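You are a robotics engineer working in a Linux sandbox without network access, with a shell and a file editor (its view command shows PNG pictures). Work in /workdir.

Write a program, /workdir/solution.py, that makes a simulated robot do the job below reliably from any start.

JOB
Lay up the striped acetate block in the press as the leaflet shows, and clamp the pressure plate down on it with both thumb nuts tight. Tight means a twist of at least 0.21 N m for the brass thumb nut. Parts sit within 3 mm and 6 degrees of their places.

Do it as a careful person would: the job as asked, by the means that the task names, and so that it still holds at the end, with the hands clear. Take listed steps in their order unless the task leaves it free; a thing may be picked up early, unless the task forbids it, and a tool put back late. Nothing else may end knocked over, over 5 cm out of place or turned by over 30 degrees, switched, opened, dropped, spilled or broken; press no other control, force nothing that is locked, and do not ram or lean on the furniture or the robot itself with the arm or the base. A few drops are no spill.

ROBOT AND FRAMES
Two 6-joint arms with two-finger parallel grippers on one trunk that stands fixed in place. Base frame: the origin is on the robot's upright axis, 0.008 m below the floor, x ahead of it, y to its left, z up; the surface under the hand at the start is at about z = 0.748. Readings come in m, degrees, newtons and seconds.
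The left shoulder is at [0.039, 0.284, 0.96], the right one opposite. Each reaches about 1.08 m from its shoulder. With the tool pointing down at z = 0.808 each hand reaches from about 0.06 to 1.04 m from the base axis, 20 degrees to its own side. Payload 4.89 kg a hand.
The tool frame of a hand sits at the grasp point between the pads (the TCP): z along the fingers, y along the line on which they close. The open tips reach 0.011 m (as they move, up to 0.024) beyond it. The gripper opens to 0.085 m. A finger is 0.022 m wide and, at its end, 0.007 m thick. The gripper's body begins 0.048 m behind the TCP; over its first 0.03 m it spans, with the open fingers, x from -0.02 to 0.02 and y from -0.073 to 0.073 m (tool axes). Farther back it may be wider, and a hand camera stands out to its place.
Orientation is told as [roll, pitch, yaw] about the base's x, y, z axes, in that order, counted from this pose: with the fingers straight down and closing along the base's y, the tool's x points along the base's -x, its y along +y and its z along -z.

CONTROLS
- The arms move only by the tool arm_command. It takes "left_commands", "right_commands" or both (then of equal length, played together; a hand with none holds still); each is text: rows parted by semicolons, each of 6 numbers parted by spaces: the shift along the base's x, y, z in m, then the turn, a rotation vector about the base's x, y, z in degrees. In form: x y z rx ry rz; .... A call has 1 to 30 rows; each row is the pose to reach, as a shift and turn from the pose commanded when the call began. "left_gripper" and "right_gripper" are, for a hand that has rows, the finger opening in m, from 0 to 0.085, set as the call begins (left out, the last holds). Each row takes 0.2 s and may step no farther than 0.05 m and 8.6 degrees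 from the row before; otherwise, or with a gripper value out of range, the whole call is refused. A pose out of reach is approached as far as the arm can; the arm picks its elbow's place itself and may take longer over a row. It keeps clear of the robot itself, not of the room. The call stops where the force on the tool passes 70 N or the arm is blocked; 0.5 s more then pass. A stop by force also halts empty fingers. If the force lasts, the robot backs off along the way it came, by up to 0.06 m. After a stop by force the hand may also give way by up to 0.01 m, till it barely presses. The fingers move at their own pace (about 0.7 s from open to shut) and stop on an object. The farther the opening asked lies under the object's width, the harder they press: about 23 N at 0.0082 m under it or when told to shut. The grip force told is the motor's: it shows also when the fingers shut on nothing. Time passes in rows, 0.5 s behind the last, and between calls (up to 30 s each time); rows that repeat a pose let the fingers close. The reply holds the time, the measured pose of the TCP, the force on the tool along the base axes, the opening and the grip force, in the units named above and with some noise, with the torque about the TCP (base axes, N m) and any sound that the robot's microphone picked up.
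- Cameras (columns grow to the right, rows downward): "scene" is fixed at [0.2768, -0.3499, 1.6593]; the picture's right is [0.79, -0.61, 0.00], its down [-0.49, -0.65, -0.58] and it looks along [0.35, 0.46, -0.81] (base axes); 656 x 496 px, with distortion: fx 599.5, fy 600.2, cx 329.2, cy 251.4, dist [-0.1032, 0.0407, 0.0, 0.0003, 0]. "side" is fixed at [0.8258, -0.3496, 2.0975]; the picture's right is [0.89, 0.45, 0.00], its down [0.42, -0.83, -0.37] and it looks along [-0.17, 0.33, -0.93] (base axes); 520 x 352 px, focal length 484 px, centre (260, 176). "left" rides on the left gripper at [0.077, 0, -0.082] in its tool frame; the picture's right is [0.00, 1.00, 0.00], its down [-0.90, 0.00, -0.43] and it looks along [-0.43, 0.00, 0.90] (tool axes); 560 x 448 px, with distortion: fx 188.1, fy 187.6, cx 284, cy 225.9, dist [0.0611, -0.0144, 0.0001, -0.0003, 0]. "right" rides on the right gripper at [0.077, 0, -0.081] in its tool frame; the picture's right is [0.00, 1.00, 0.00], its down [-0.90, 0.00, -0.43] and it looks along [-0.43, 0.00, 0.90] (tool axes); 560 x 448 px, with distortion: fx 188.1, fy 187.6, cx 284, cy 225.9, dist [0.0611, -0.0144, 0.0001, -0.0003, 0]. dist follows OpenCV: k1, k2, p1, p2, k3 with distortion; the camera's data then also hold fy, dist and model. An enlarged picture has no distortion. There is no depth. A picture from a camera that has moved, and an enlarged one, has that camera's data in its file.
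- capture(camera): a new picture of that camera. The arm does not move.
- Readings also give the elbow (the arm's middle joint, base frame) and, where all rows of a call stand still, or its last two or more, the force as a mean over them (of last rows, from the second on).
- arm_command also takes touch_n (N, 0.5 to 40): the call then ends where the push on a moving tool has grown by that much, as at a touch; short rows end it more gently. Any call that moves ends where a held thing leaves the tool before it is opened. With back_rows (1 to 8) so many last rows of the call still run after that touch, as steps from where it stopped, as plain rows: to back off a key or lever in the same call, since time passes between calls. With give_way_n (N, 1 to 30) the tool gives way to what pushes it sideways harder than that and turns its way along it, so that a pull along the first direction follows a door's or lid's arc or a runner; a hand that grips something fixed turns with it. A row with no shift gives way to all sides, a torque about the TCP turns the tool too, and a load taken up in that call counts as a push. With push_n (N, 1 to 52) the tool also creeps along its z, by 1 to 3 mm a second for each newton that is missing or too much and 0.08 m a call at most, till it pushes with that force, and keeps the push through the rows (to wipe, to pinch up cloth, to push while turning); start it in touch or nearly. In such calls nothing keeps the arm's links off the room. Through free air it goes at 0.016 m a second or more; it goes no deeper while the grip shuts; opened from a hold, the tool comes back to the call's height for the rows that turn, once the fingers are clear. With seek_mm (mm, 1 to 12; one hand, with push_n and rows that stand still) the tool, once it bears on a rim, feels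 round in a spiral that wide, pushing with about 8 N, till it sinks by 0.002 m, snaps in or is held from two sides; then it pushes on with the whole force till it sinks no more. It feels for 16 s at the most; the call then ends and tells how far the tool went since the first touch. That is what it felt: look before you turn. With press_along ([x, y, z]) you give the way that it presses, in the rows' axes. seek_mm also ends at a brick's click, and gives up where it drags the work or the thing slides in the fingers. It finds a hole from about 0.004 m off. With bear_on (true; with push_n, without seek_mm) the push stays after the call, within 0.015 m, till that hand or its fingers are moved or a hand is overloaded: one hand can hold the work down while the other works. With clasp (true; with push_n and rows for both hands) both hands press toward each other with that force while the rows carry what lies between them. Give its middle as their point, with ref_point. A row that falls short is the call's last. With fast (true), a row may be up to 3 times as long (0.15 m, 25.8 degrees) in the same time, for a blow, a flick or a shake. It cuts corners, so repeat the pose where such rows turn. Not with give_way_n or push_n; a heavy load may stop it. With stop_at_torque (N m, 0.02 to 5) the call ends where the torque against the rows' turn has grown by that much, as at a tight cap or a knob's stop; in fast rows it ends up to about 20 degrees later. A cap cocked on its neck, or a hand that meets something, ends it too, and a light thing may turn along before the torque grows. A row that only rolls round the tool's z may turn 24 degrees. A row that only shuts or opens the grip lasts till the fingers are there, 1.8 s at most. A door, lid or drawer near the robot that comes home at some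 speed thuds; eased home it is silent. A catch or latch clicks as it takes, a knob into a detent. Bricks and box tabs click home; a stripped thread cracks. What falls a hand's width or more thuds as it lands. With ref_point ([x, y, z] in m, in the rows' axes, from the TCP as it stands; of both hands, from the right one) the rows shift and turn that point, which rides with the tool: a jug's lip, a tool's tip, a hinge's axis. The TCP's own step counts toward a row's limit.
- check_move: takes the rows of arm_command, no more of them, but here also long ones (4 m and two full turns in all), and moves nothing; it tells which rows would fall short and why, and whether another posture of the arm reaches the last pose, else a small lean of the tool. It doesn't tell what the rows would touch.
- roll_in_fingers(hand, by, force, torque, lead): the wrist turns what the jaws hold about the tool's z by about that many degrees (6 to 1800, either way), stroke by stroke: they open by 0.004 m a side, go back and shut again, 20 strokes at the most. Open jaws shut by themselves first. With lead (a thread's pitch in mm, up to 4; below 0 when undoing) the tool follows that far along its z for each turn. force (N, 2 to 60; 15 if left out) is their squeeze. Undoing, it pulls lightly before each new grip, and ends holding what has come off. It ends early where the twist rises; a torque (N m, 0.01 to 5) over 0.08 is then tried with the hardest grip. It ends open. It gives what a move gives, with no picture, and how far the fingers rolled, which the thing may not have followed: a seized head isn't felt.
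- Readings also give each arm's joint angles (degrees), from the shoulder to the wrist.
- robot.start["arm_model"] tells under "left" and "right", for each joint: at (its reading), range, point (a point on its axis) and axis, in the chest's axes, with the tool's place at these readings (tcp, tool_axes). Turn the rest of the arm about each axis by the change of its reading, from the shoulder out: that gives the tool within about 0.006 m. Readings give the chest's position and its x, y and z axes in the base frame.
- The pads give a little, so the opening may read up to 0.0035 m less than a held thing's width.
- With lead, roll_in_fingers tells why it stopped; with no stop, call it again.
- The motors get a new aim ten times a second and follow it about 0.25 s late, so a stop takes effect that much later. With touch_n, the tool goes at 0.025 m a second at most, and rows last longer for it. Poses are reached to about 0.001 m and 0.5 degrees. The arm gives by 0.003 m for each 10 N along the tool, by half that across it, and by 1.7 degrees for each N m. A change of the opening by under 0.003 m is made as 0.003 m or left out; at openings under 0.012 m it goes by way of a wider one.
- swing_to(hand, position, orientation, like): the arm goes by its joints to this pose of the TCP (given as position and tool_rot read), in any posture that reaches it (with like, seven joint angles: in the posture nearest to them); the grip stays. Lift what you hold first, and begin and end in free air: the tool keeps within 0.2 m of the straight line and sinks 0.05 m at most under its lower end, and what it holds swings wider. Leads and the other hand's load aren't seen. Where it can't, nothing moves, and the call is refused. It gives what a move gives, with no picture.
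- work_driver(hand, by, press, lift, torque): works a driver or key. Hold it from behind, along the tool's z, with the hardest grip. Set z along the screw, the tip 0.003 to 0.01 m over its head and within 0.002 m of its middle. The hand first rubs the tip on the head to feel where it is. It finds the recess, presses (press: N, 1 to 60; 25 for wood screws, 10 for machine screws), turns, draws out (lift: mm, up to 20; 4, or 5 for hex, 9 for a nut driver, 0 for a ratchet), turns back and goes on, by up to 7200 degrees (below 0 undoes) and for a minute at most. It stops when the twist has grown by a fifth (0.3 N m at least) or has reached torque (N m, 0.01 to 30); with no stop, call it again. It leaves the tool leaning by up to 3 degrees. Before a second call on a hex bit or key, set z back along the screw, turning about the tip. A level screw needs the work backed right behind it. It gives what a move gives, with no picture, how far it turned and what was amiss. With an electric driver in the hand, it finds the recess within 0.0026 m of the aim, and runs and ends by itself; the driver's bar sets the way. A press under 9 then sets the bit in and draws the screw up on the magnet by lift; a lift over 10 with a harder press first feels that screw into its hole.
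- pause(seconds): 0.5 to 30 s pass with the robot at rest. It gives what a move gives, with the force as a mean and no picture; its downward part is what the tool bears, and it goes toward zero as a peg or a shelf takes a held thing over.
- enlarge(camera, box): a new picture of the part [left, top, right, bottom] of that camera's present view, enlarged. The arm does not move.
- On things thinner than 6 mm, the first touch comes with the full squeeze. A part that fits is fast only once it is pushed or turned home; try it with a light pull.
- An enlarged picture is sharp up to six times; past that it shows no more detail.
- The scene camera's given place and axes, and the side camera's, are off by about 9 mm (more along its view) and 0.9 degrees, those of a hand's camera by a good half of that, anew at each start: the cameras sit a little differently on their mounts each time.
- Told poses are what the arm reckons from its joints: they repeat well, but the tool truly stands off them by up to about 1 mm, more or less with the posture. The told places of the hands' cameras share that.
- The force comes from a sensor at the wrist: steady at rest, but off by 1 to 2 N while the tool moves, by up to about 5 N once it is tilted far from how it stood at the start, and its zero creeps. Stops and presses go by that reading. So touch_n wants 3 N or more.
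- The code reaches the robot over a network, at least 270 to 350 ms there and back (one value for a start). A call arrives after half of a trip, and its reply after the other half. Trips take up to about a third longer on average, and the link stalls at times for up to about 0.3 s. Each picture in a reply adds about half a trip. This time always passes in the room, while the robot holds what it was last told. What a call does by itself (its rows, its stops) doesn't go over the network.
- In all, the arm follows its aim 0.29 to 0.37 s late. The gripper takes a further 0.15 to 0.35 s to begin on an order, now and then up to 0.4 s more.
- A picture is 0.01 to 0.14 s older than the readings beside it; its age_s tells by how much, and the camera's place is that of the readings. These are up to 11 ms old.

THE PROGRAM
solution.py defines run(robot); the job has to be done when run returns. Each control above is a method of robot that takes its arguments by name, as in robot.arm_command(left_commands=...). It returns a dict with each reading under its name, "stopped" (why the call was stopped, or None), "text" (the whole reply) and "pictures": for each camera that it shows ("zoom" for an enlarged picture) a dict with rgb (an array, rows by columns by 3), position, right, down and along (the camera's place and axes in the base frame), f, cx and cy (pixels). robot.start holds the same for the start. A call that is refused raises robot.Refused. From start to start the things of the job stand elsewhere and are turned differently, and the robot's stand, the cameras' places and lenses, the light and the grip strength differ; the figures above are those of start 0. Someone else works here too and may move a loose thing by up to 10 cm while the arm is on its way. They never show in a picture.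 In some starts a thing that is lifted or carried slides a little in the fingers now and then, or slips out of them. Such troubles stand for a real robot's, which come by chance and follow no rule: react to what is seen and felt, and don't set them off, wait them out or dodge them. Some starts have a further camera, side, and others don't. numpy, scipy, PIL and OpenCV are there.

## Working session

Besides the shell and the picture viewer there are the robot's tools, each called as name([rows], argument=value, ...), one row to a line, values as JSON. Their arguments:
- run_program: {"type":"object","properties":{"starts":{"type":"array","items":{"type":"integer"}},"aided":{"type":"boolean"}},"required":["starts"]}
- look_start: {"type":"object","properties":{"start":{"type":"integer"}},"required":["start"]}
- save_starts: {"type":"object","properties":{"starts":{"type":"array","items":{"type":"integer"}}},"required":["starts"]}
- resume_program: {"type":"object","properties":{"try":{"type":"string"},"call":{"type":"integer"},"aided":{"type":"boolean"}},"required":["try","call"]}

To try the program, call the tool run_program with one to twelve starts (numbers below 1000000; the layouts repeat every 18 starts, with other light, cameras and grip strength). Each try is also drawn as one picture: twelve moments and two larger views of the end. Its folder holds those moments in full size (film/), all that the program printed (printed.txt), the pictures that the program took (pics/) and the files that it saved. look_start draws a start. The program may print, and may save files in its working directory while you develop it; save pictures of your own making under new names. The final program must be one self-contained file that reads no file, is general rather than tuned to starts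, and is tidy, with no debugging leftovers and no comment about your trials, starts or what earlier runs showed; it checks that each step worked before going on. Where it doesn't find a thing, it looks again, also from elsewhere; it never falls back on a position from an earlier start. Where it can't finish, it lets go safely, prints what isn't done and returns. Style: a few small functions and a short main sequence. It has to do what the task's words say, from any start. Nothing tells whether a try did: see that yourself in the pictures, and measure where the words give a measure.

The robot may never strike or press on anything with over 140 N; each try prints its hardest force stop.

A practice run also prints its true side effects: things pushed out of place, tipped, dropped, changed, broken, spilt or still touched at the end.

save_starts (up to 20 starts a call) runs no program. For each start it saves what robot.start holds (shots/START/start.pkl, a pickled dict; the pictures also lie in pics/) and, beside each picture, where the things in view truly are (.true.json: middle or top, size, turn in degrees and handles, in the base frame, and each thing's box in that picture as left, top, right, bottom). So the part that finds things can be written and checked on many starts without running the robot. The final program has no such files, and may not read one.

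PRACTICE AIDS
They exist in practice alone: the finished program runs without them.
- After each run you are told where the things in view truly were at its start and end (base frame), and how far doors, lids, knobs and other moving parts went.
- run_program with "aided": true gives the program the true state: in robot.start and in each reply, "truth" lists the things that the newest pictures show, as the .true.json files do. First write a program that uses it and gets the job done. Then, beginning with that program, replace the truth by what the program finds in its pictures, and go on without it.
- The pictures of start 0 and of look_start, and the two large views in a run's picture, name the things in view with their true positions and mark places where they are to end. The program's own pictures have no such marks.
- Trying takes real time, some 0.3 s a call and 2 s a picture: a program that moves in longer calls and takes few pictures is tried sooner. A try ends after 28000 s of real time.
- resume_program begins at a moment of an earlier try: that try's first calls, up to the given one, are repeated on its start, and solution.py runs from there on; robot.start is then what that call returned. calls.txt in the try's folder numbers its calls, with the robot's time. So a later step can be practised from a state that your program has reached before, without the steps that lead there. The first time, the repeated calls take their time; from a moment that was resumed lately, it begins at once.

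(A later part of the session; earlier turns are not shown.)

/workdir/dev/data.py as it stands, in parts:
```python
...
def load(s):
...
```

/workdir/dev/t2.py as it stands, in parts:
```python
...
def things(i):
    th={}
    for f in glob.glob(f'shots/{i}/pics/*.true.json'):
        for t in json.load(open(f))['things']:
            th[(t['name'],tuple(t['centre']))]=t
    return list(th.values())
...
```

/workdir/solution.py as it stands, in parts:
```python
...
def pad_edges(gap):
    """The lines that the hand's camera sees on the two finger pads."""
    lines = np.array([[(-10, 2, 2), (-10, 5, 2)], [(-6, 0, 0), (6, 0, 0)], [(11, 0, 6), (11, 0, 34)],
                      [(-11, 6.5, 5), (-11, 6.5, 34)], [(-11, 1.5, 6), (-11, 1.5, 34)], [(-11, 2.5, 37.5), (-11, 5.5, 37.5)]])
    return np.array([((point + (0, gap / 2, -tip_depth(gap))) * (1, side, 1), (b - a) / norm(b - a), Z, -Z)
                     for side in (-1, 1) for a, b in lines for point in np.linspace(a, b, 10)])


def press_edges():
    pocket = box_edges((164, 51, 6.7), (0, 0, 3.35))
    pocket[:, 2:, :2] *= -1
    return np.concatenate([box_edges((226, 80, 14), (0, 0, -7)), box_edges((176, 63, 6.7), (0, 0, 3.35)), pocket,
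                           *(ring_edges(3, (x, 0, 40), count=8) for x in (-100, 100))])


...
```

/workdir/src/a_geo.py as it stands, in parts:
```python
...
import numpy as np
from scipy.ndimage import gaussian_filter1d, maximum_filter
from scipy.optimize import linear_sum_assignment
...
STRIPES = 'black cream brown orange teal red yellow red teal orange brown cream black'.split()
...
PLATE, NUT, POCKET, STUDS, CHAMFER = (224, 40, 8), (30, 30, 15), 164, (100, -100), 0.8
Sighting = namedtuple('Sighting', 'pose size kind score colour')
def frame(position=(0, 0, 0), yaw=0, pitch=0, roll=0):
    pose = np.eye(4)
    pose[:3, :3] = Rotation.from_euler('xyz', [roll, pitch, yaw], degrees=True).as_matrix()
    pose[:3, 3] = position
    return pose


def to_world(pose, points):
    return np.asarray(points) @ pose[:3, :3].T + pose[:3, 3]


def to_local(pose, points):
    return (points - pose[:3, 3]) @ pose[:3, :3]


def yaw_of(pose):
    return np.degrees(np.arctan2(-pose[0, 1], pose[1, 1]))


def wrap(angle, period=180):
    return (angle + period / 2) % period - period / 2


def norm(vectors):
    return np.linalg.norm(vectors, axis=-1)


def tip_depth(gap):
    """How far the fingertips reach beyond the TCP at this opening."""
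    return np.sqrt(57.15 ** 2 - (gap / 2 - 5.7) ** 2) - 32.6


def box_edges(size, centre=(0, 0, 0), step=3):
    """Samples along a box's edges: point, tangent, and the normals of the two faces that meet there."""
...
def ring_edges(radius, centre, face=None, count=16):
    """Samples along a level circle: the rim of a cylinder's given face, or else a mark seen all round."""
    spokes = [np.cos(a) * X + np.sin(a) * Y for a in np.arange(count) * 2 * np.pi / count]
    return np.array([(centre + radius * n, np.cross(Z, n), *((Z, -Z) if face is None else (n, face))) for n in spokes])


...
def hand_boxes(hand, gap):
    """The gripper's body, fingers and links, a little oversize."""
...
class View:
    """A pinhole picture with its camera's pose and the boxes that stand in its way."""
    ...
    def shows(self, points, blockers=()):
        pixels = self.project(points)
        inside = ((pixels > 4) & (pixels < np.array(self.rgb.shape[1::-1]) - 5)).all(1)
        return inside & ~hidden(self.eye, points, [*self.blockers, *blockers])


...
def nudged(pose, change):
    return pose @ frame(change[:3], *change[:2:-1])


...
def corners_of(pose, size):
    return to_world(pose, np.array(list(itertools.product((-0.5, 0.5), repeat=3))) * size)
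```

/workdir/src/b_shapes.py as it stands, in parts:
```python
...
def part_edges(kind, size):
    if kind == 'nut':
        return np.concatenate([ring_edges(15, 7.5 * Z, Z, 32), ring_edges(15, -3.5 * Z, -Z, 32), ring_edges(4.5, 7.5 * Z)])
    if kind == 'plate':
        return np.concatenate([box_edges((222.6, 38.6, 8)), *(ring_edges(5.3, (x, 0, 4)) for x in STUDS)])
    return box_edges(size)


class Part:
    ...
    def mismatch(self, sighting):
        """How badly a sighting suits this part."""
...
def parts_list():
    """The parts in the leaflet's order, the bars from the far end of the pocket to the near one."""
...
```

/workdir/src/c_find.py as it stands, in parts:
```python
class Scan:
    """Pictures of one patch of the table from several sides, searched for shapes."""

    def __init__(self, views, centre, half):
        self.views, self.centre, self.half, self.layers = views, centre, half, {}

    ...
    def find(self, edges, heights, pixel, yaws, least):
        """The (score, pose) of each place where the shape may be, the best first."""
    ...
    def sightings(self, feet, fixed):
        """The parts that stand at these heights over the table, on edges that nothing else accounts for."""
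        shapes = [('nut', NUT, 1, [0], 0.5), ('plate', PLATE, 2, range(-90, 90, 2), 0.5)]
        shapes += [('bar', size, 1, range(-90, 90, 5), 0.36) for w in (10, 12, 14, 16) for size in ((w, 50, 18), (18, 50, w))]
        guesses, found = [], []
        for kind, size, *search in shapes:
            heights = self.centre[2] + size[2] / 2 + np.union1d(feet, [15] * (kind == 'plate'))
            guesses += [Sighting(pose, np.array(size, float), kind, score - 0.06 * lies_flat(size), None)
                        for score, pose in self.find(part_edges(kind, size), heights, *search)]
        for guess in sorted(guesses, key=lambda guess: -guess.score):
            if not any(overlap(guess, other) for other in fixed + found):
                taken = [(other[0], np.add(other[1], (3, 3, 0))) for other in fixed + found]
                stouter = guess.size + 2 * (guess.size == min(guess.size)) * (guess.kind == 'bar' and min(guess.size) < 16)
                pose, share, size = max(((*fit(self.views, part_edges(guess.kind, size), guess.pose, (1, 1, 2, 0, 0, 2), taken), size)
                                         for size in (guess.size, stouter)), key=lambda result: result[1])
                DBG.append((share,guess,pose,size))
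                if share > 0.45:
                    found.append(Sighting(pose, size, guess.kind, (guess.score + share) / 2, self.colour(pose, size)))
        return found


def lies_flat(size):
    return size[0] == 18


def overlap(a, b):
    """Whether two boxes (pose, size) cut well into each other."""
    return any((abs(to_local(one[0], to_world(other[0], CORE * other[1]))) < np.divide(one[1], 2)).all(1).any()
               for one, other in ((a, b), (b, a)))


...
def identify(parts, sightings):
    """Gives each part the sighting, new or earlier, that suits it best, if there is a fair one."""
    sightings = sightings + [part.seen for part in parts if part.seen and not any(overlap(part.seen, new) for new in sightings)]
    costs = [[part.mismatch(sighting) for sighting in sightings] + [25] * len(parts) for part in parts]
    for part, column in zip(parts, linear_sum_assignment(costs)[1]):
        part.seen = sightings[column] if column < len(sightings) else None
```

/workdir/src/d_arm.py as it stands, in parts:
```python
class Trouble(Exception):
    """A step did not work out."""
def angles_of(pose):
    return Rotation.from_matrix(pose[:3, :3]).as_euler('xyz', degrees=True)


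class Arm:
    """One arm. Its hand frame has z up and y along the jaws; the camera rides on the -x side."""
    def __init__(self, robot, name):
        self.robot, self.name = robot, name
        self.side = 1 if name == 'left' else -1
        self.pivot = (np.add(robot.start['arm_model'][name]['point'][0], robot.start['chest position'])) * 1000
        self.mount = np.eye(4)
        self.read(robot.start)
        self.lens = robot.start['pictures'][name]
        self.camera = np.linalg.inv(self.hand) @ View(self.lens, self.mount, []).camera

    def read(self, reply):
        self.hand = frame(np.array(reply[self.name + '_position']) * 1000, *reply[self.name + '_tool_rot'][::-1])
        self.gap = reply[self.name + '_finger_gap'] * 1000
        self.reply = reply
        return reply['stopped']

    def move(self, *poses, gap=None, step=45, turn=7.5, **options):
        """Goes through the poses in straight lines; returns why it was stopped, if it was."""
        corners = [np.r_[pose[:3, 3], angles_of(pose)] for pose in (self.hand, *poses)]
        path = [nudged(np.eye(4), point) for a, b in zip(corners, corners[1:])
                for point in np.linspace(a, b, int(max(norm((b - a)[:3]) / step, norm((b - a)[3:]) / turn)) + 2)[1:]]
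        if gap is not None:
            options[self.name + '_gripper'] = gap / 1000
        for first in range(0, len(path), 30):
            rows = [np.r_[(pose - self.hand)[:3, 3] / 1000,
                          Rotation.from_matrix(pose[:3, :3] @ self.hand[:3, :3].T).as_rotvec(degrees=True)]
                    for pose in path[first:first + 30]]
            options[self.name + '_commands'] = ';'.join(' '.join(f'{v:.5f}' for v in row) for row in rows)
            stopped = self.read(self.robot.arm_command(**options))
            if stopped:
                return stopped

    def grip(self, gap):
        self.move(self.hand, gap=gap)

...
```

```bash
cd /workdir && python - <<'E'
s=open('/workdir/src/c_find.py').read()
s=s.replace("share > 0.45","share > 0.55").replace("                DBG.append((share,guess,pose,size))\n","")
s=s.replace("def __init__(self, views, centre, half):\n        self.views, self.centre, self.half, self.layers = views, centre, half, {}","def __init__(self, views, centre, half=240):\n        self.views, self.centre, self.half, self.layers = views, centre, half, {}")
s=s.replace('''

def lies_flat''','''
    def free_spot(self):
        """The place near the centre with the most bare table around it, and how much that is."""
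        grid, views = self.grid(self.centre[2], 4), 0
        for view in self.views:
            views = views + view.shows(grid.reshape(-1, 3)).reshape(grid.shape[:2])
            colours = cv2.GaussianBlur(view.colours(grid), (0, 0), 0.8)
            views[(norm(np.hypot(*np.gradient(colours, axis=(0, 1)))) > 12) & view.shows(grid.reshape(-1, 3)).reshape(grid.shape[:2])] = -9
        room = distance_transform_edt(np.pad(views > 0, 1), 4)[1:-1, 1:-1]
        best = np.argmax(room.clip(0, 140) - norm(grid - self.centre) / 4)
        return grid.reshape(-1, 3)[best], room.flat[best]


def lies_flat''')
open('/workdir/src/c_find.py','w').write(s)
s=open('/workdir/src/a_geo.py').read()
s=s.replace("import gaussian_filter1d,","import distance_transform_edt, gaussian_filter1d,")
open('/workdir/src/a_geo.py','w').write(s)
s=open('/workdir/src/d_arm.py').read()
s=s[:s.index('    def move')]+'''    def send(self, rows, **options):
        options[self.name + '_commands'] = ';'.join(' '.join(f'{value:.5f}' for value in row) for row in rows)
        return self.read(self.robot.arm_command(**options))

    def move(self, *poses, step=45, **options):
        """Goes through the poses in straight lines; returns why it was stopped, if it was."""
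        corners = [np.r_[pose[:3, 3], angles_of(pose)] for pose in (self.hand, *poses)]
        path = [nudged(np.eye(4), point) for a, b in zip(corners, corners[1:])
                for point in np.linspace(a, b, int(max(norm((b - a)[:3]) / step, norm((b - a)[3:]) / 8)) + 2)[1:]]
        for first in range(0, len(path), 30):
            stopped = self.send([np.r_[(pose - self.hand)[:3, 3] / 1000,
                                       Rotation.from_matrix(pose[:3, :3] @ self.hand[:3, :3].T).as_rotvec(degrees=True)]
                                 for pose in path[first:first + 30]], **options)
            if stopped:
                return stopped

    def go(self, *poses):
        stopped = self.move(*poses)
        if stopped:
            raise Trouble(f'the {self.name} arm was stopped: {stopped}')

    def feel(self, pose, step=2, force=5):
        """Creeps toward the pose until it touches; returns how far it stayed short."""
        self.move(pose, step=step, touch_n=force)
        return norm((self.hand - pose)[:3, 3])

    def twist(self, yaw, step=23, **options):
        """Turns about the upright to this yaw; returns whether it was stopped."""
        by = yaw - yaw_of(self.hand)
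        return bool(self.send([(0, 0, 0, 0, 0, turn) for turn in np.linspace(0, by, int(abs(by) / step) + 2)[1:]], **options))

    def grip(self, gap):
        self.send([np.zeros(6)], **{self.name + '_gripper': np.clip(gap, 0, 85) / 1000})

    def look(self, points):
        """An enlarged picture, taken at rest, that takes in the points."""
        self.read(self.robot.pause(seconds=0.5))
        local = to_local(self.hand @ self.camera @ self.mount, points)
        flat = (local[:, :2] / local[:, 2:].clip(1)).clip(-1.4, 1.4)
        square, (k1, k2) = norm(flat)[:, None] ** 2, self.lens['dist'][:2]
        pixels = flat * (1 + k1 * square + k2 * square ** 2) * self.lens['f'] + (self.lens['cx'], self.lens['cy'])
        whole = np.array(self.lens['rgb'].shape[1::-1])
        half = whole / 2 * np.clip(max(np.ptp(pixels, axis=0) / whole), 0.2, 1)
        middle = np.clip((pixels.min(0) + pixels.max(0)) / 2, half, whole - half)
        reply = self.robot.enlarge(camera=self.name, box=[int(v) for v in np.r_[middle - half, middle + half]])
        return View(reply['pictures']['zoom'], self.mount, hand_boxes(self.hand, self.gap))

    def calibrate(self):
        """Finds how the camera sits on its mount from where it sees the finger pads."""
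        self.grip(50)
        for pitch in (0, -20, -40):
            self.go(self.park @ frame(pitch=pitch))
            view = self.look(corners_of(self.hand, (36, 84, 48)))
            view.blockers = []
            to_camera = np.linalg.inv(view.camera) @ self.hand
            edges = pad_edges(self.gap) @ to_camera[:3, :3].T
            edges[:, 0] += to_camera[:3, 3]
            seen, share = best_of(fit([view], edges, view.camera @ frame(depth * Z), (5, 5, 4, 0.35, 0.35, 0.35))
                                  for depth in range(-24, 25, 8))
            if share > 0.7:
                self.mount = np.linalg.inv(seen) @ view.camera
                return
        raise Trouble(f'the {self.name} camera does not show the fingers clearly')

    def spare_reach(self, hand):
        """How much farther out the arm could stretch from this pose."""
        wrist = to_world(hand, 242 * Z) - self.pivot
        return np.sqrt(max(826 ** 2 - wrist[2] ** 2, 0)) + 100 - norm(wrist[:2])

    def within_reach(self, hand):
        outward = (hand[:3, 3] - self.pivot) * (1, 1, 0)
        return frame(outward / norm(outward) * min(self.spare_reach(hand) - 25, 0)) @ hand
'''
s=s.replace("        self.mount = np.eye(4)\n","        self.mount, self.park = np.eye(4), frame((360, 290 * self.side, 1120))\n")
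open('/workdir/src/d_arm.py','w').write(s)
s=open('/workdir/src/a_geo.py').read()
s+='''

def best_of(fits):
    return max(fits, key=lambda result: result[1])


def above(pose, height):
    return frame(height * Z) @ pose
'''
open('/workdir/src/a_geo.py','w').write(s)
E
cat > src/e_job.py <<'E'


Grip = namedtuple('Grip', 'turn lean hold width opening')


def grips(seen):
    """Ways to take a part: turned so that the jaws close along its y, hold is the hand's pose on it."""
    turns = range(0, 360, {'bar': 90, 'plate': 180, 'nut': 30}[seen.kind])
    for turn, lean, spare in itertools.product(turns, (0, -20, 20), (8, 5) if seen.kind == 'bar' else (12, 6)):
        crosswise = turn % 180 > 0
        if crosswise or lean < 0 or not lies_flat(seen.size):
            width = seen.size[1 - crosswise]
            tips = -3 * Z if seen.kind != 'bar' else (not crosswise) * (seen.size[0] / 2 - 12.5) * X
            yield Grip(turn, lean, frame(tips, pitch=lean) @ frame(tip_depth(width) * Z), width, width + spare)


def clearance(hand, gap, boxes):
    """The least distance from the hand and its camera to the boxes."""
    own = [*hand_boxes(hand, gap), (hand @ frame((-77, 0, 85)), (45, 45, 45))]
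    points = np.concatenate([to_world(pose, RIMS * size) for pose, size in own])
    return min((abs(to_local(box[0], points)) - np.divide(box[1], 2)).max(1).min() for box in boxes)


RIMS = box_edges((1, 1, 1))[:, 0]
HOVER = 35


class Job:
    """What is known of the work place, and the steps done on it."""

    def __init__(self, robot):
        self.arms = [Arm(robot, 'left'), Arm(robot, 'right')]
        self.arm, self.todo, self.done = self.arms[0], parts_list(), []
        self.press = self.spot = self.held = None
        self.table = 748

    def fixed(self):
        """Boxes for the press and what is in it."""
        boxes = [(frame(-7 * Z), (225, 79, 13.5)), *((frame((x, 0, 20)), (7, 7, 39)) for x in STUDS)]
        for side in (-1, 1):
            boxes += [(frame((85 * side, 0, 3)), (5, 62, 6)), (frame((0, 28.5 * side, 3)), (175, 5, 6))]
        return [(self.press @ pose, size) for pose, size in boxes + [(part.place, part.size - 1) for part in self.done]]

    def travel(self, arm, goal, back=70):
        """Parks the other arm, then goes up, across a little nearer to the robot, and down to the goal."""
        if arm is not self.arm:
            self.travel(self.arm, self.arm.park)
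            self.arm = arm
        start, end = (above(pose, max(self.table + 105 - pose[2, 3], 0)) for pose in (arm.hand, goal))
        arm.go(start, *(frame(-back * X) @ pose for pose in (start, end) if back and pose[2, 3] < self.table + 200), end, goal)

    def nearest_arm(self, pose, enough=1000):
        return max([self.arm, *self.arms], key=lambda arm: min(arm.spare_reach(pose), enough))

    def scan(self, centre, radius=210):
        """Pictures of the table around the centre from three sides."""
        centre, views = np.r_[centre[:2], self.table], []
        arm = self.nearest_arm(frame(centre))
        for ahead, inward, pitch in ((-170, 0, -18), (40, 30, 0), (-70, 210, -10)):
            self.travel(arm, arm.within_reach(frame(centre + (ahead, -inward * arm.side, 280), 0, pitch)))
            if arm.gap < 80:
                arm.grip(85)
            views.append(arm.look(ring_edges(radius, centre)[:, 0]))
        return Scan(views, centre)

    def find_press(self):
        for centre in ((760, 90), (600, 10), (760, -200), (760, 350)):
            scan = self.scan(centre, 240)
            for _, guess in scan.find(press_edges(), self.table + np.arange(-15, 30, 6.7), 2, range(-90, 90, 2), 0.45)[:3]:
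                press, share = fit(scan.views, press_edges(), guess, (3, 3, 4, 0, 0, 1.5))
                if share > 0.6:
                    self.press, self.table = press, press[2, 3] - 14
                    return
        raise Trouble('the press is not to be seen')

    def survey(self, centre, feet=(0, 5)):
        identify(self.todo, self.scan(centre).sightings(feet, self.fixed()))

    def beside_press(self):
        return [self.press[:3, 3] + (15, 260 * arm.side, 0) for arm in self.arms]

    def search(self, part, clue):
        """Looks for a missing part, first where it was lost, also on top of other things."""
        around = [self.press[:3, 3], *self.beside_press()]
        for centre in (clue, *around, *(centre - 220 * X for centre in around)):
            self.survey(centre, range(0, 40, 5))
            if part.seen:
                return
        raise Lost(f'the {part.name} is not to be seen')

    def inspect(self, seen, spread=(1.5, 1.5, 1.5, 0, 0, 2)):
        """The exact pose of a part under the hand."""
        view = self.arm.look(corners_of(seen.pose, seen.size + (24, 24, 6)))
        others = [box for box in self.fixed() + [part.seen[:2] for part in self.todo if part.seen] if not overlap(box, seen)]
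        pose, share = fit([view], part_edges(seen.kind, seen.size), seen.pose, spread, others)
        if share < 0.45:
            raise Trouble(f'the {seen.kind} is not where it should be')
        return pose

    def choose(self, part):
        """The best arm and grip for a part, and whether that takes it straight to its place."""
        seen, options = part.seen, []
        others = self.fixed() + [other.seen for other in self.todo[1:] if other.seen]
        for grip in grips(seen):
            hand = seen.pose @ frame(yaw=grip.turn) @ grip.hold
            goal = above(self.press @ part.place @ grip.hold, HOVER)
            suits = grip.lean == 0 and (part.kind != 'bar' or grip.turn % 180 == 0)
            cost = (10 * max(1.5 - clearance(hand, grip.opening, others), 0) + abs(grip.lean) / 5 + grip.width - grip.opening
                    + abs(yaw_of(hand)) / 30 + 5 * max(abs(yaw_of(hand)) - 120, 0))
            for arm in self.arms:
                direct = suits and (arm.spare_reach(goal) > 10 or arm is self.nearest_arm(goal))
                spare = arm.spare_reach(above(hand, 50))
                options.append((cost + 12 * (not direct) + 5 * max(10 - spare, 0) - spare / 200, arm, grip, direct))
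        return min(options, key=lambda option: option[0])[1:]

    def pick(self, part, arm, grip):
        hold = frame(yaw=grip.turn) @ grip.hold
        self.travel(arm, above(part.seen.pose @ hold, 50))
        arm.grip(grip.opening)
        part.seen = part.seen._replace(pose=self.inspect(part.seen))
        hand = part.seen.pose @ hold
        arm.go(above(hand, 16))
        if arm.feel(hand, step=3) > 3.5:
            raise Trouble(f'something is in the way at the {part.name}')
        self.held = hand
        arm.grip(grip.width - 12)
        if abs(arm.gap - grip.width) > 4:
            raise Trouble(f'the fingers missed the {part.name}')

    def release(self):
        arm, self.held = self.arm, None
        arm.grip(arm.gap + 7)
        arm.go(above(arm.hand, 12), above(arm.hand, 50))

    def find_spot(self, part):
        if self.spot is None:
            self.spot, self.room = self.scan((max(self.press[0, 3] - 240, 470), self.press[1, 3] / 2)).free_spot()
        if self.room < max(part.size) / 2 + 15:
            raise Lost(f'there is no room to set the {part.name} down')

    def set_aside(self, part, arm, grip):
        """Sets the part on bare table, a flat bar on its edge, for a better grip or the other arm."""
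        roll = lies_flat(part.seen.size) and grip.turn % 180 == 0
        size = part.size if roll else part.seen.size
        rest = frame(self.spot + size[2] / 2 * Z, 90 * arm.side)
        hand = rest @ frame(pitch=75 * roll) @ grip.hold
        self.travel(arm, above(hand, 14))
        arm.feel(above(hand, -2))
        self.release()
        part.seen = part.seen._replace(pose=rest @ frame(yaw=-grip.turn), size=size)

    def aim(self, part, arm, hold):
        """The hand's pose that puts the part in its place, from how it sits in the fingers now."""
        held, goal = arm.hand @ np.linalg.inv(hold), self.press @ part.place
        view = arm.look(np.r_[corners_of(held, part.size + 12), corners_of(goal, np.maximum(part.size, (60, 90, 30)))])
        # Between the pads a bar's end bevels look as dark as the pads.
        edges = part_edges(part.kind, part.size - (0, CHAMFER, 0))
        held, share = fit([view], edges, held, (1.5, 0.3, 2, 0, 1.5, 0.3))
        press, press_share = fit([view], press_edges(), self.press, (1, 1, 1, 0, 0, 0.3), [*self.fixed(), (held, part.size + 2)])
        if min(share, press_share) < 0.35:
            raise Trouble(f'the {part.name} cannot be lined up with the press')
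        return press, np.linalg.inv(held) @ arm.hand

    def insert(self, part, arm, grip):
        """Lowers the part into its place, feeling for it; a bar is then slid up to the one before."""
        hold, is_bar = grip.hold, part.kind == 'bar'
        last = len(self.done) == len(STRIPES) - 1
        self.travel(arm, above(self.press @ part.place @ hold, HOVER))
        for x, y in ((0, 0), (0, 0), (0, 1), (0, -1), (-1.2, 0), (1.2, 0), (-1, 2), (1, -2), (-2.5, -1), (2.5, 1)):
            press, hold = self.aim(part, arm, hold)
            place = press @ part.place @ frame((x - is_bar * (1 if last else 3), y, 0))
            arm.go(above(place @ hold, HOVER - 10))
            if arm.feel(place @ hold) < 3:
                break
            arm.go(above(arm.hand, 12), above(place @ hold, HOVER))
        else:
            raise Trouble(f'the {part.name} does not go into its place')
        if is_bar and not last:
            arm.feel(frame(4 * press[:3, 0]) @ arm.hand, step=1, force=4)
        self.release()
        part.seen = Sighting(press @ part.place, part.size, part.kind, 1, part.seen.colour)
        if not in_place(self.inspect(part.seen), press @ part.place):
            raise Trouble(f'the {part.name} has not stayed in its place')

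    def let_go(self):
        """Puts back whatever the hand still holds, and lifts the hand clear."""
        arm = self.arm
        if self.held is not None and arm.gap > arm.asked + 3:
            if norm((arm.hand - self.held)[:3, 3]) > 10:
                self.travel(arm, above(self.held, 15))
            arm.feel(self.held)
        self.release()

    def bring(self, part):
        """Takes one part to its place, looking for it anew whenever a step fails."""
        clue = self.press[:3, 3]
        for _ in range(8):
            if not part.seen:
                self.search(part, clue)
            arm, grip, direct = self.choose(part)
            if not direct:
                self.find_spot(part)
            try:
                self.pick(part, arm, grip)
                if direct:
                    self.insert(part, arm, grip)
                    return self.done.append(self.todo.pop(0))
                self.set_aside(part, arm, grip)
            except Trouble as trouble:
                print(f'Looking again: {trouble}.')
                clue, part.seen = self.arm.hand[:3, 3], None
                self.let_go()
        raise Lost(f'the {part.name} could not be put in its place')

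    def take_nut(self, nut, yaw, squeeze):
        hand = frame(nut.seen.pose[:3, 3] + (tip_depth(30) - 4) * Z, yaw)
        arm = self.nearest_arm(above(hand, HOVER), 10)
        self.travel(arm, above(frame(hand[:3, 3], yaw_of(arm.hand)), 30), back=70 * (arm is not self.arm))
        if abs(arm.gap - 40) > 4:
            arm.grip(40)
        arm.twist(yaw)
        arm.go(above(hand, 14))
        if arm.feel(hand, step=4) > 4:
            raise Trouble('something is in the way at a thumb nut')
        arm.grip(30 - squeeze)
        return arm

    def run_nuts_down(self):
        """Turns the nuts by turns, so that the plate stays level, until both bear on it."""
        loose = self.done[-2:]
        for _ in range(14):
            for nut in list(loose):
                arm = self.take_nut(nut, 115, 4)
                if arm.twist(-115, stop_at_torque=0.1):
                    loose.remove(nut)
                turned = 115 - yaw_of(arm.hand)
                nut.seen = nut.seen._replace(pose=above(nut.seen.pose, -1.25 * turned / 360))
                arm.grip(40)
        if loose:
            raise Trouble('a thumb nut turns without going down')

    def tighten(self):
        for _ in range(2):
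            for nut in self.done[-2:]:
                arm = self.take_nut(nut, 30, 30)
                arm.twist(-28, step=2, stop_at_torque=0.26)
                self.release()
                self.inspect(nut.seen)


class Lost(Exception):
    """The job cannot be finished."""


def in_place(pose, place):
    return norm((pose - place)[:3, 3]) < 3 and abs(wrap(yaw_of(pose) - yaw_of(place))) < 5


def run(robot):
    job = Job(robot)
    for arm in job.arms[::-1]:
        arm.calibrate()
    job.find_press()
    for centre in job.beside_press():
        job.survey(centre)
    while job.todo:
        job.bring(job.todo[0])
    job.run_nuts_down()
    job.tighten()
    job.travel(job.arm, job.arm.park)
E
sed -i 's/    def grip(self, gap):/    def grip(self, gap):\n        self.asked = gap/' src/d_arm.py
cat > dev/log.py <<'E'


import sys,pickle,time,traceback,functools
_run=run
def _six(T): return np.r_[T[:3,3],angles_of(T)]
def instrument(robot):
    global fit
    sys.stdout=open('out.txt','w',buffering=1);np.set_printoptions(precision=1,suppress=True,linewidth=250)
    S=dict(n=0,pic=0,t=0,truth=robot.start.get('truth'),depth=0)
    class R:
        start=robot.start;Refused=robot.Refused
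        def __getattr__(s,k):
            def f(**kw):
                r=getattr(robot,k)(**kw);S['n']+=1;S['t']=r.get('t',S['t'])
                if k=='enlarge': S['zoom']=r['pictures']['zoom']
                if r.get('truth'): S['truth']=r['truth']
                if k=='arm_command':
                    h='left' if 'left_commands' in kw else 'right';o={a:b for a,b in kw.items() if 'commands' not in a}
                    snd=[l for l in r['text'].split('\n') if 'sound' in l.lower() or 'heard' in l.lower()]
                    if r['stopped'] or snd or o: print(f"   #{S['n']} {h[0]}",{a[-7:]:np.round(b,3).tolist() for a,b in o.items()},np.r_[np.array(r[h+'_position'])*1000,r[h+'_tool_rot']],'F',r[h+'_wrist_force'],'T',r[h+'_ft_torque'][2],'gap',round(r[h+'_finger_gap']*1000,1),r[h+'_gripper_force'],(r['stopped'] or '')[:110],*snd)
                return r
            return f
    def wrapm(C,name,after=None):
        g=getattr(C,name,None)
        if g is None: return
        def f(self,*a,**k):
            if not after:
                d=[getattr(x,'name',None) or (f'turn{x.turn} lean{x.lean} open{x.opening}' if isinstance(x,Grip) else x) for x in a]
                print(f"{name} #{S['n']} t={S['t']:.0f}",*d)
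            if name in('bring','run_nuts_down','tighten'):
                st={k:v for k,v in vars(self).items() if k not in('arms','arm','todo','done')}
                pickle.dump(dict(st=st,n=len(self.done),seen=[p.seen and tuple(p.seen) for p in self.done+self.todo],arm=self.arm.name,mounts=[x.mount for x in self.arms]),open(f"state{S['n']}.pkl",'wb'))
            r=g(self,*a,**k)
            if after: after(self,a,r)
            return r
        setattr(C,name,f)
    for n in 'find_press survey search bring pick set_aside insert let_go run_nuts_down tighten find_spot'.split(): wrapm(Job,n)
    def look(A,a,v):
        p=S['zoom'];v.id=S['pic'];S['pic']+=1
        with open('log.pkl','ab') as f: pickle.dump(dict(id=v.id,n=S['n'],hand=A.name,pose=np.r_[A.hand[:3,3]/1000,angles_of(A.hand)],gap=A.gap/1000,mount=A.mount,pic={**p,'rgb':cv2.imencode('.jpg',p['rgb'],[1,97,cv2.IMWRITE_JPEG_SAMPLING_FACTOR,cv2.IMWRITE_JPEG_SAMPLING_FACTOR_444])[1]},truth=S['truth']),f)
    wrapm(Arm,'look',look)
    wrapm(Arm,'feel',lambda A,a,r: r>1.5 and print(f'   short {r:.1f}'))
    wrapm(Job,'survey',lambda J,a,r: print('  ',*[f"{p.name[:3]}"+(f"{p.seen.pose[:3,3].round()}{p.mismatch(p.seen):.0f}"+'L'*int(lies_flat(p.seen.size)) if p.seen else '-') for p in J.todo]))
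    f0=fit
    def fit(views,edges,start,spread,blockers=()):
        p,q=f0(views,edges,start,spread,blockers);who=sys._getframe(1).f_code.co_name
        if who in('inspect','aim','find_press'):
            e=''
            if S['truth']:
                c=p[:3,3]+13*Z*(len(edges)==len(press_edges()));t=min(S['truth'],key=lambda t:norm(np.array(t['centre'])*1000-c))
                e=t['name'][:5],(c-np.array(t['centre'])*1000)@p[:3,:3],t['tilt']
            print(f'   fit {who} pic{views[0].id} q={q:.2f}',_six(np.linalg.inv(start)@p),*e)
            with open('log.pkl','ab') as f: pickle.dump(dict(fit=who,ids=[v.id for v in views],edges=edges.astype('f'),start=start,spread=spread,blockers=[tuple(b[:2]) for b in blockers],pose=p,q=q),f)
        return p,q
    return R()
def restore(robot,path):
    d=pickle.load(open(path,'rb')) if isinstance(path,str) else pickle.loads(path);job=Job(robot);vars(job).update(d['st'])
    for p,s in zip(job.todo,d['seen']): p.seen=s and Sighting(*s)
    job.done,job.todo=job.todo[:d['n']],job.todo[d['n']:]
    for a,m in zip(job.arms,d['mounts']):
        a.mount=m
        if a.name==d['arm']: job.arm=a
    return job
def run(robot):
    t=time.time()
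    try: _run(instrument(robot))
    except Exception: traceback.print_exc(file=sys.stdout)
    print('END real',round(time.time()-t))
E
cat src/*.py dev/log.py > solution.py; python -c "import solution"; wc -l src/*.py
```

```text
  187 src/a_geo.py
   54 src/b_shapes.py
  115 src/c_find.py
  101 src/d_arm.py
  270 src/e_job.py
  727 total
```

run_program(starts=[37], aided=true)

```text
start 37: the program ran to its end; ended at 834 s after 380 calls; force stops 0; side effects: none; picture: runs/016_start37/film.png
truly, at the start (base frame, m): acetate press middle [0.798, 0.087, 0.769], turned -153.0 degrees; black acetate bar middle [0.738, -0.221, 0.756], turned -90.0 degrees; cream acetate bar middle [0.742, 0.375, 0.756], turned 3.0 degrees; brown acetate bar middle [0.818, -0.218, 0.756], turned -86.0 degrees; orange acetate bar middle [0.796, 0.417, 0.756], turned -93.0 degrees; teal acetate bar middle [0.716, 0.464, 0.756], turned -91.0 degrees; red acetate bar middle [0.725, -0.063, 0.756], turned 46.0 degrees; yellow acetate bar middle [0.714, 0.28, 0.756], turned -93.0 degrees; red acetate bar middle [0.716, 0.418, 0.756], turned -91.0 degrees; teal acetate bar middle [0.806, -0.057, 0.756], turned -115.0 degrees; orange acetate bar middle [0.795, 0.29, 0.756], turned 162.0 degrees; brown acetate bar middle [0.715, 0.326, 0.756], turned -91.0 degrees; cream acetate bar middle [0.736, -0.161, 0.756], turned -86.0 degrees; black acetate bar middle [0.833, -0.12, 0.756], turned -153.0 degrees; pressure plate middle [0.88, 0.37, 0.761], turned -91.0 degrees; brass thumb nut middle [0.9, -0.115, 0.754], turned -88.0 degrees
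truly, at the end (base frame, m): acetate press middle [0.798, 0.087, 0.769], turned -153.0 degrees; black acetate bar middle [0.738, -0.221, 0.756], turned -90.0 degrees; cream acetate bar middle [0.742, 0.375, 0.756], turned 3.0 degrees; brown acetate bar middle [0.843, 0.11, 0.765], turned -153.0 degrees; orange acetate bar middle [0.832, 0.103, 0.765], turned -153.0 degrees; teal acetate bar middle [0.716, 0.464, 0.756], turned -91.0 degrees; red acetate bar middle [0.734, -0.048, 0.76], turned 44.0 degrees; yellow acetate bar middle [0.714, 0.28, 0.756], turned -93.0 degrees; red acetate bar middle [0.716, 0.418, 0.756], turned -91.0 degrees; teal acetate bar middle [0.819, 0.097, 0.765], turned -154.0 degrees; orange acetate bar middle [0.795, 0.29, 0.756], turned 162.0 degrees; brown acetate bar middle [0.715, 0.326, 0.756], turned -91.0 degrees; cream acetate bar middle [0.854, 0.115, 0.765], turned 27.0 degrees; black acetate bar middle [0.865, 0.12, 0.765], turned -153.0 degrees; pressure plate middle [0.88, 0.37, 0.761], turned -91.0 degrees; brass thumb nut middle [0.9, -0.115, 0.754], turned -88.0 degrees
```

```bash
cd /workdir; wc runs/016_start37/out.txt; head -50 runs/016_start37/out.txt | cut -c1-260; echo ...; grep -n -A28 "bring.*red" runs/016_start37/out.txt | cut -c1-230; tail -12 runs/016_start37/out.txt | cut -c1-200
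```

```text
  266  4299 23446 runs/016_start37/out.txt
   #1 r {'gripper': 0.05} [ 622.4 -263.  1041.1    0.     0.     0. ] F [0.1, 0.1, -0.1] T 0.0 gap 50.5 0.1 
   #5 l {'gripper': 0.05} [ 527.7  189.4 1046.1    0.1   -0.1    0. ] F [0.0, -0.5, -0.1] T -0.01 gap 50.5 0.0 
find_press #8 t=11
   #10 l {'gripper': 0.085} [ 589.9   90.1 1028.6   -0.3  -17.9    0.1] F [0.6, -1.0, 1.2] T 0.03 gap 85.3 0.1 
   fit find_press pic2 q=0.90 [ 1.6 -1.2 -2.6  0.  -0.   0.7] aceta [0.2 0.6 1.2] 0
survey #18 t=26 [813.  347.6 757.2]
   bla- cre[742. 376. 757.]3 bro[715. 327. 757.]1 ora[795. 418. 757.]0 tea[716. 465. 758.]3 red[715. 419. 757.]0 yel[714. 281. 756.]2 red- tea- ora[795. 292. 756.]1 bro[797. 405. 757.]11 cre[718. 455. 748.]19L bla[888. 255. 754.]24 pre[880. 372. 762.]1 thu- th
survey #27 t=43 [ 813.  -172.4  757.2]
   #30 r {'gripper': 0.085} [ 643.  -172.3 1023.2    0.   -18.    -0.2] F [-0.2, -0.1, -1.5] T 0.04 gap 85.3 0.1 
   bla[ 831. -120.  754.]1 cre[ 734. -161.  755.]1 bro[ 816. -219.  754.]1 ora[795. 418. 757.]0 tea[804. -57. 754.]2 red[715. 419. 757.]0 yel[714. 281. 756.]2 red[722. -63. 755.]2 tea[716. 465. 758.]3 ora[795. 292. 756.]1 bro[715. 327. 757.]1 cre[742. 376. 757
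bring #38 t=70 black bar
find_spot #38 t=70 black bar
pick #48 t=94 black bar right turn0 lean0 open58.0
   #51 r {'gripper': 0.058} [ 825.1 -122.8  824.9    0.1    0.2   27.1] F [0.5, 0.5, -0.6] T 0.02 gap 58.3 0.1 
   fit inspect pic14 q=0.70 [ 1.  -0.3  1.5  0.  -0.   0.1] black [-1.1  0.9 -0.9] 0
   #55 r {'touch_n': 5} [ 826.6 -122.1  776.6   -0.2   -0.1   27.6] F [0.8, 0.2, -0.7] T 0.02 gap 58.3 0.1 
   #56 r {'gripper': 0.038} [ 826.6 -122.2  776.9   -0.1   -0.1   27.6] F [1.0, 0.2, -0.2] T 0.02 gap 49.9 34.8 
set_aside #56 t=111 black bar right turn0 lean0 open58.0
   #58 r {'touch_n': 5} [534.1 153.5 772.1  -0.1  -0.3 -90. ] F [0.8, 0.0, 1.1] T 0.03 gap 49.9 34.8 
   #59 r {'gripper': 0.057} [534.  153.1 771.   -0.1  -0.3 -90. ] F [0.5, 0.7, -1.1] T 0.02 gap 56.8 0.1 
pick #60 t=123 black bar left turn0 lean0 open58.0
   #63 l {'gripper': 0.058} [534.7 153.8 823.1   0.1   0.2 -89.8] F [0.3, -0.4, 0.3] T 0.01 gap 58.3 0.0 
   fit inspect pic15 q=0.89 [ 1.3  1.6 -0.9 -0.  -0.  -0.3] black [0.5 1.6 0.3] 0
   #67 l {'touch_n': 5} [535.5 152.1 772.7   0.   -0.3 -90.3] F [0.5, 0.1, 1.1] T 0.01 gap 58.3 0.0 
   #68 l {'gripper': 0.038} [535.5 152.1 772.8  -0.1  -0.3 -90.3] F [0.9, -0.2, 1.1] T 0.02 gap 49.9 34.8 
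insert #68 t=140 black bar left turn0 lean0 open58.0
   fit aim pic16 q=0.70 [ 0.8 -0.1 -1.1  0.  -0.7 -0. ] black [ 0.3 -0.6  0.1] 1
   fit aim pic16 q=0.79 [-1.  -1.1 -0.4  0.   0.  -0.2] aceta [-0.7 -0.5  0.8] 0
   #73 l {'touch_n': 5} [856.6 115.3 788.7   0.    0.7  26.8] F [0.4, -0.2, 0.7] T 0.0 gap 49.9 34.3 
   #74 l {'touch_n': 4} [859.8 117.  788.    0.    0.7  26.7] F [0.3, -1.0, 1.2] T 0.0 gap 49.9 34.5 
   #75 l {'gripper': 0.057} [859.8 117.  788.    0.    0.7  26.8] F [0.2, -0.2, 1.0] T 0.0 gap 56.8 0.1 
   fit inspect pic17 q=0.81 [-1.1  0.1  1.7  0.   0.   0.2] black [-0.7 -0.5  2.5] 0
bring #78 t=160 cream bar
pick #78 t=160 cream bar left turn0 lean0 open58.0
   #80 l {'gripper': 0.058} [ 733.6 -153.3  826.3   -0.1   -0.1  -85.7] F [-0.7, -0.9, 1.5] T 0.01 gap 56.8 0.1 
   fit inspect pic18 q=0.89 [ 0.8  2.3  1.3 -0.  -0.  -0.1] cream [0.8 0.1 0.4] 0
   #84 l {'touch_n': 5} [ 735.5 -153.9  777.1   -0.1   -0.1  -85.7] F [0.1, -0.5, 1.1] T 0.0 gap 56.8 0.2 
   #85 l {'gripper': 0.038} [ 735.7 -153.8  777.4    0.    -0.2  -85.7] F [0.0, -0.1, 2.0] T 0.0 gap 49.9 34.7 
insert #85 t=174 cream bar left turn0 lean0 open58.0
   fit aim pic19 q=0.87 [ 0.7 -0.2 -0.1  0.  -1.  -0.2] cream [ 0.  -1.1  0.4] 0
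   fit aim pic19 q=0.75 [-0.7 -1.3 -0.6  0.   0.  -0.1] aceta [-0.5 -0.7  0.6] 0
   #90 l {'touch_n': 5} [844.5 109.4 787.1   0.    1.2  26.8] F [0.4, -0.2, 2.1] T -0.01 gap 49.9 34.6 
   #91 l {'touch_n': 4} [847.4 111.  787.    0.    1.3  26.8] F [-1.6, -1.5, 1.1] T -0.02 gap 49.9 34.9 
   #92 l {'gripper': 0.057} [847.8 111.8 787.1   0.    1.3  26.8] F [0.5, -0.1, 1.0] T 0.01 gap 56.8 0.1 
   fit inspect pic20 q=0.85 [-0.5  0.3  0.4  0.   0.   0. ] cream [-0.6 -0.4  1. ] 0
bring #95 t=192 brown bar
find_spot #95 t=192 brown bar
pick #95 t=192 brown bar right turn90 lean0 open22.0
   #98 r {'gripper': 0.022} [ 816.1 -219.   828.4    0.3   -0.1    4.4] F [-0.2, 0.2, 0.1] T 0.02 gap 22.0 0.1 
   fit inspect pic21 q=0.90 [-0.5  1.3  0.7 -0.   0.  -0.4] brown [ 0.2 -0.6 -1.5] 0
...
96:bring #159 t=312 red bar
97-pick #159 t=312 red bar left turn0 lean0 open58.0
98-   #161 l {'gripper': 0.058} [715.6 425.5 828.6   0.2   0.4 -90.9] F [-0.1, -0.3, 1.1] T -0.01 gap 56.8 0.0 
99-   fit inspect pic31 q=0.72 [ 1.   1.6 -0.8 -0.  -0.  -0. ] red a [-0.2  0.9  0.7] 0
100-   #165 l {'touch_n': 5} [717.  424.7 777.8   0.   -0.1 -90.9] F [-0.5, -0.6, 1.4] T 0.0 gap 56.8 0.0 
101-   #166 l {'gripper': 0.038} [717.  424.7 777.9   0.   -0.1 -90.4] F [-0.6, -0.7, 1.9] T 0.01 gap 49.9 34.6 
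102-insert #166 t=326 red bar left turn0 lean0 open58.0
103-   fit aim pic32 q=0.71 [-2.5 -0.1  3.7  0.   2.1 -0.1] red a [-2.6 -0.7  4.8] 1
104-   fit aim pic32 q=0.79 [-0.2 -1.3 -0.   0.   0.  -0. ] aceta [ 0.1 -0.7  1.1] 0
105-   #171 l {'touch_n': 5} [804.3  89.1 789.5   0.1  -2.4  26.9] F [-0.4, -1.6, -0.2] T 0.0 gap 49.9 34.7 stopped in row 13 (left hand): the force on the tool changed by as much as was asked; the commanded pose now l
106-   short 6.4
107-   fit aim pic33 q=0.64 [-1.3 -0.2  1.9  0.   1.3 -0.1] red a [-4.8 -1.   7.2] 1
108-   fit aim pic33 q=0.76 [-0.1 -1.6 -0.2 -0.   0.  -0.1] aceta [ 0.1 -1.   0.9] 0
109-   #176 l {'touch_n': 5} [805.5  90.1 804.7   0.   -3.4  26.5] F [0.2, -1.0, 2.0] T 0.01 gap 49.9 34.9 stopped in row 4 (left hand): the force on the tool changed by as much as was asked; the commanded pose now li
110-   short 23.8
111-   fit aim pic34 q=0.72 [-1.  -0.2  1.2  0.   1.1 -0.1] red a [-5.7 -1.2  7.6] 2
112-   fit aim pic34 q=0.77 [-0.1 -1.3 -0.3  0.   0.  -0. ] aceta [ 0.2 -0.7  0.8] 0
113-   #181 l {'touch_n': 5} [805.1  92.1 804.9  -0.1  -4.4  26.9] F [-0.2, -0.3, 2.4] T 0.03 gap 49.9 34.9 stopped in row 4 (left hand): the force on the tool changed by as much as was asked; the commanded pose now li
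114-   short 25.2
115-   fit aim pic35 q=0.74 [ 3.7 -0.1 -4.7 -0.  -2.2  0. ] red a [-2.1 -0.9  3.3] 4
116-   fit aim pic35 q=0.86 [-0.4 -1.5 -0.   0.   0.  -0. ] aceta [-0.1 -0.9  1.1] 0
117-   #186 l {'touch_n': 5} [803.8  88.8 804.8   0.1  -2.1  26.8] F [-0.3, -0.5, 2.3] T 0.02 gap 49.9 34.2 stopped in row 6 (left hand): the force on the tool changed by as much as was asked; the commanded pose now li
118-   short 19.7
119-   fit aim pic36 q=0.73 [-2.6 -0.1  3.6  0.   1.7 -0. ] red a [-4.7 -1.5  6.1] 2
120-   fit aim pic36 q=0.75 [-0.2 -1.4 -0.2 -0.   0.  -0. ] aceta [ 0.1 -0.8  1. ] 0
121-   #191 l {'touch_n': 5} [803.6  90.  804.4   0.   -4.4  27.2] F [0.0, -0.2, 3.0] T 0.0 gap 49.9 34.7 stopped in row 5 (left hand): the force on the tool changed by as much as was asked; the commanded pose now li
122-   short 23.2
123-   fit aim pic37 q=0.72 [ 0.3 -0.   0.2 -0.   0.1  0. ] red a [-3.9 -1.4  6.9] 3
124-   fit aim pic37 q=0.77 [-0.  -1.5 -0.4 -0.   0.  -0.1] aceta [ 0.2 -0.9  0.8] 0
  File "solution.py", line 793, in run
    try: _run(instrument(robot))
         ~~~~^^^^^^^^^^^^^^^^^^^
  File "solution.py", line 724, in run
    job.bring(job.todo[0])
    ~~~~~~~~~^^^^^^^^^^^^^
  File "solution.py", line 760, in f
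    r=g(self,*a,**k)
  File "solution.py", line 670, in bring
    raise Lost(f'the {part.name} could not be put in its place')
<run_path>.Lost: the red bar could not be put in its place
END real 691
```

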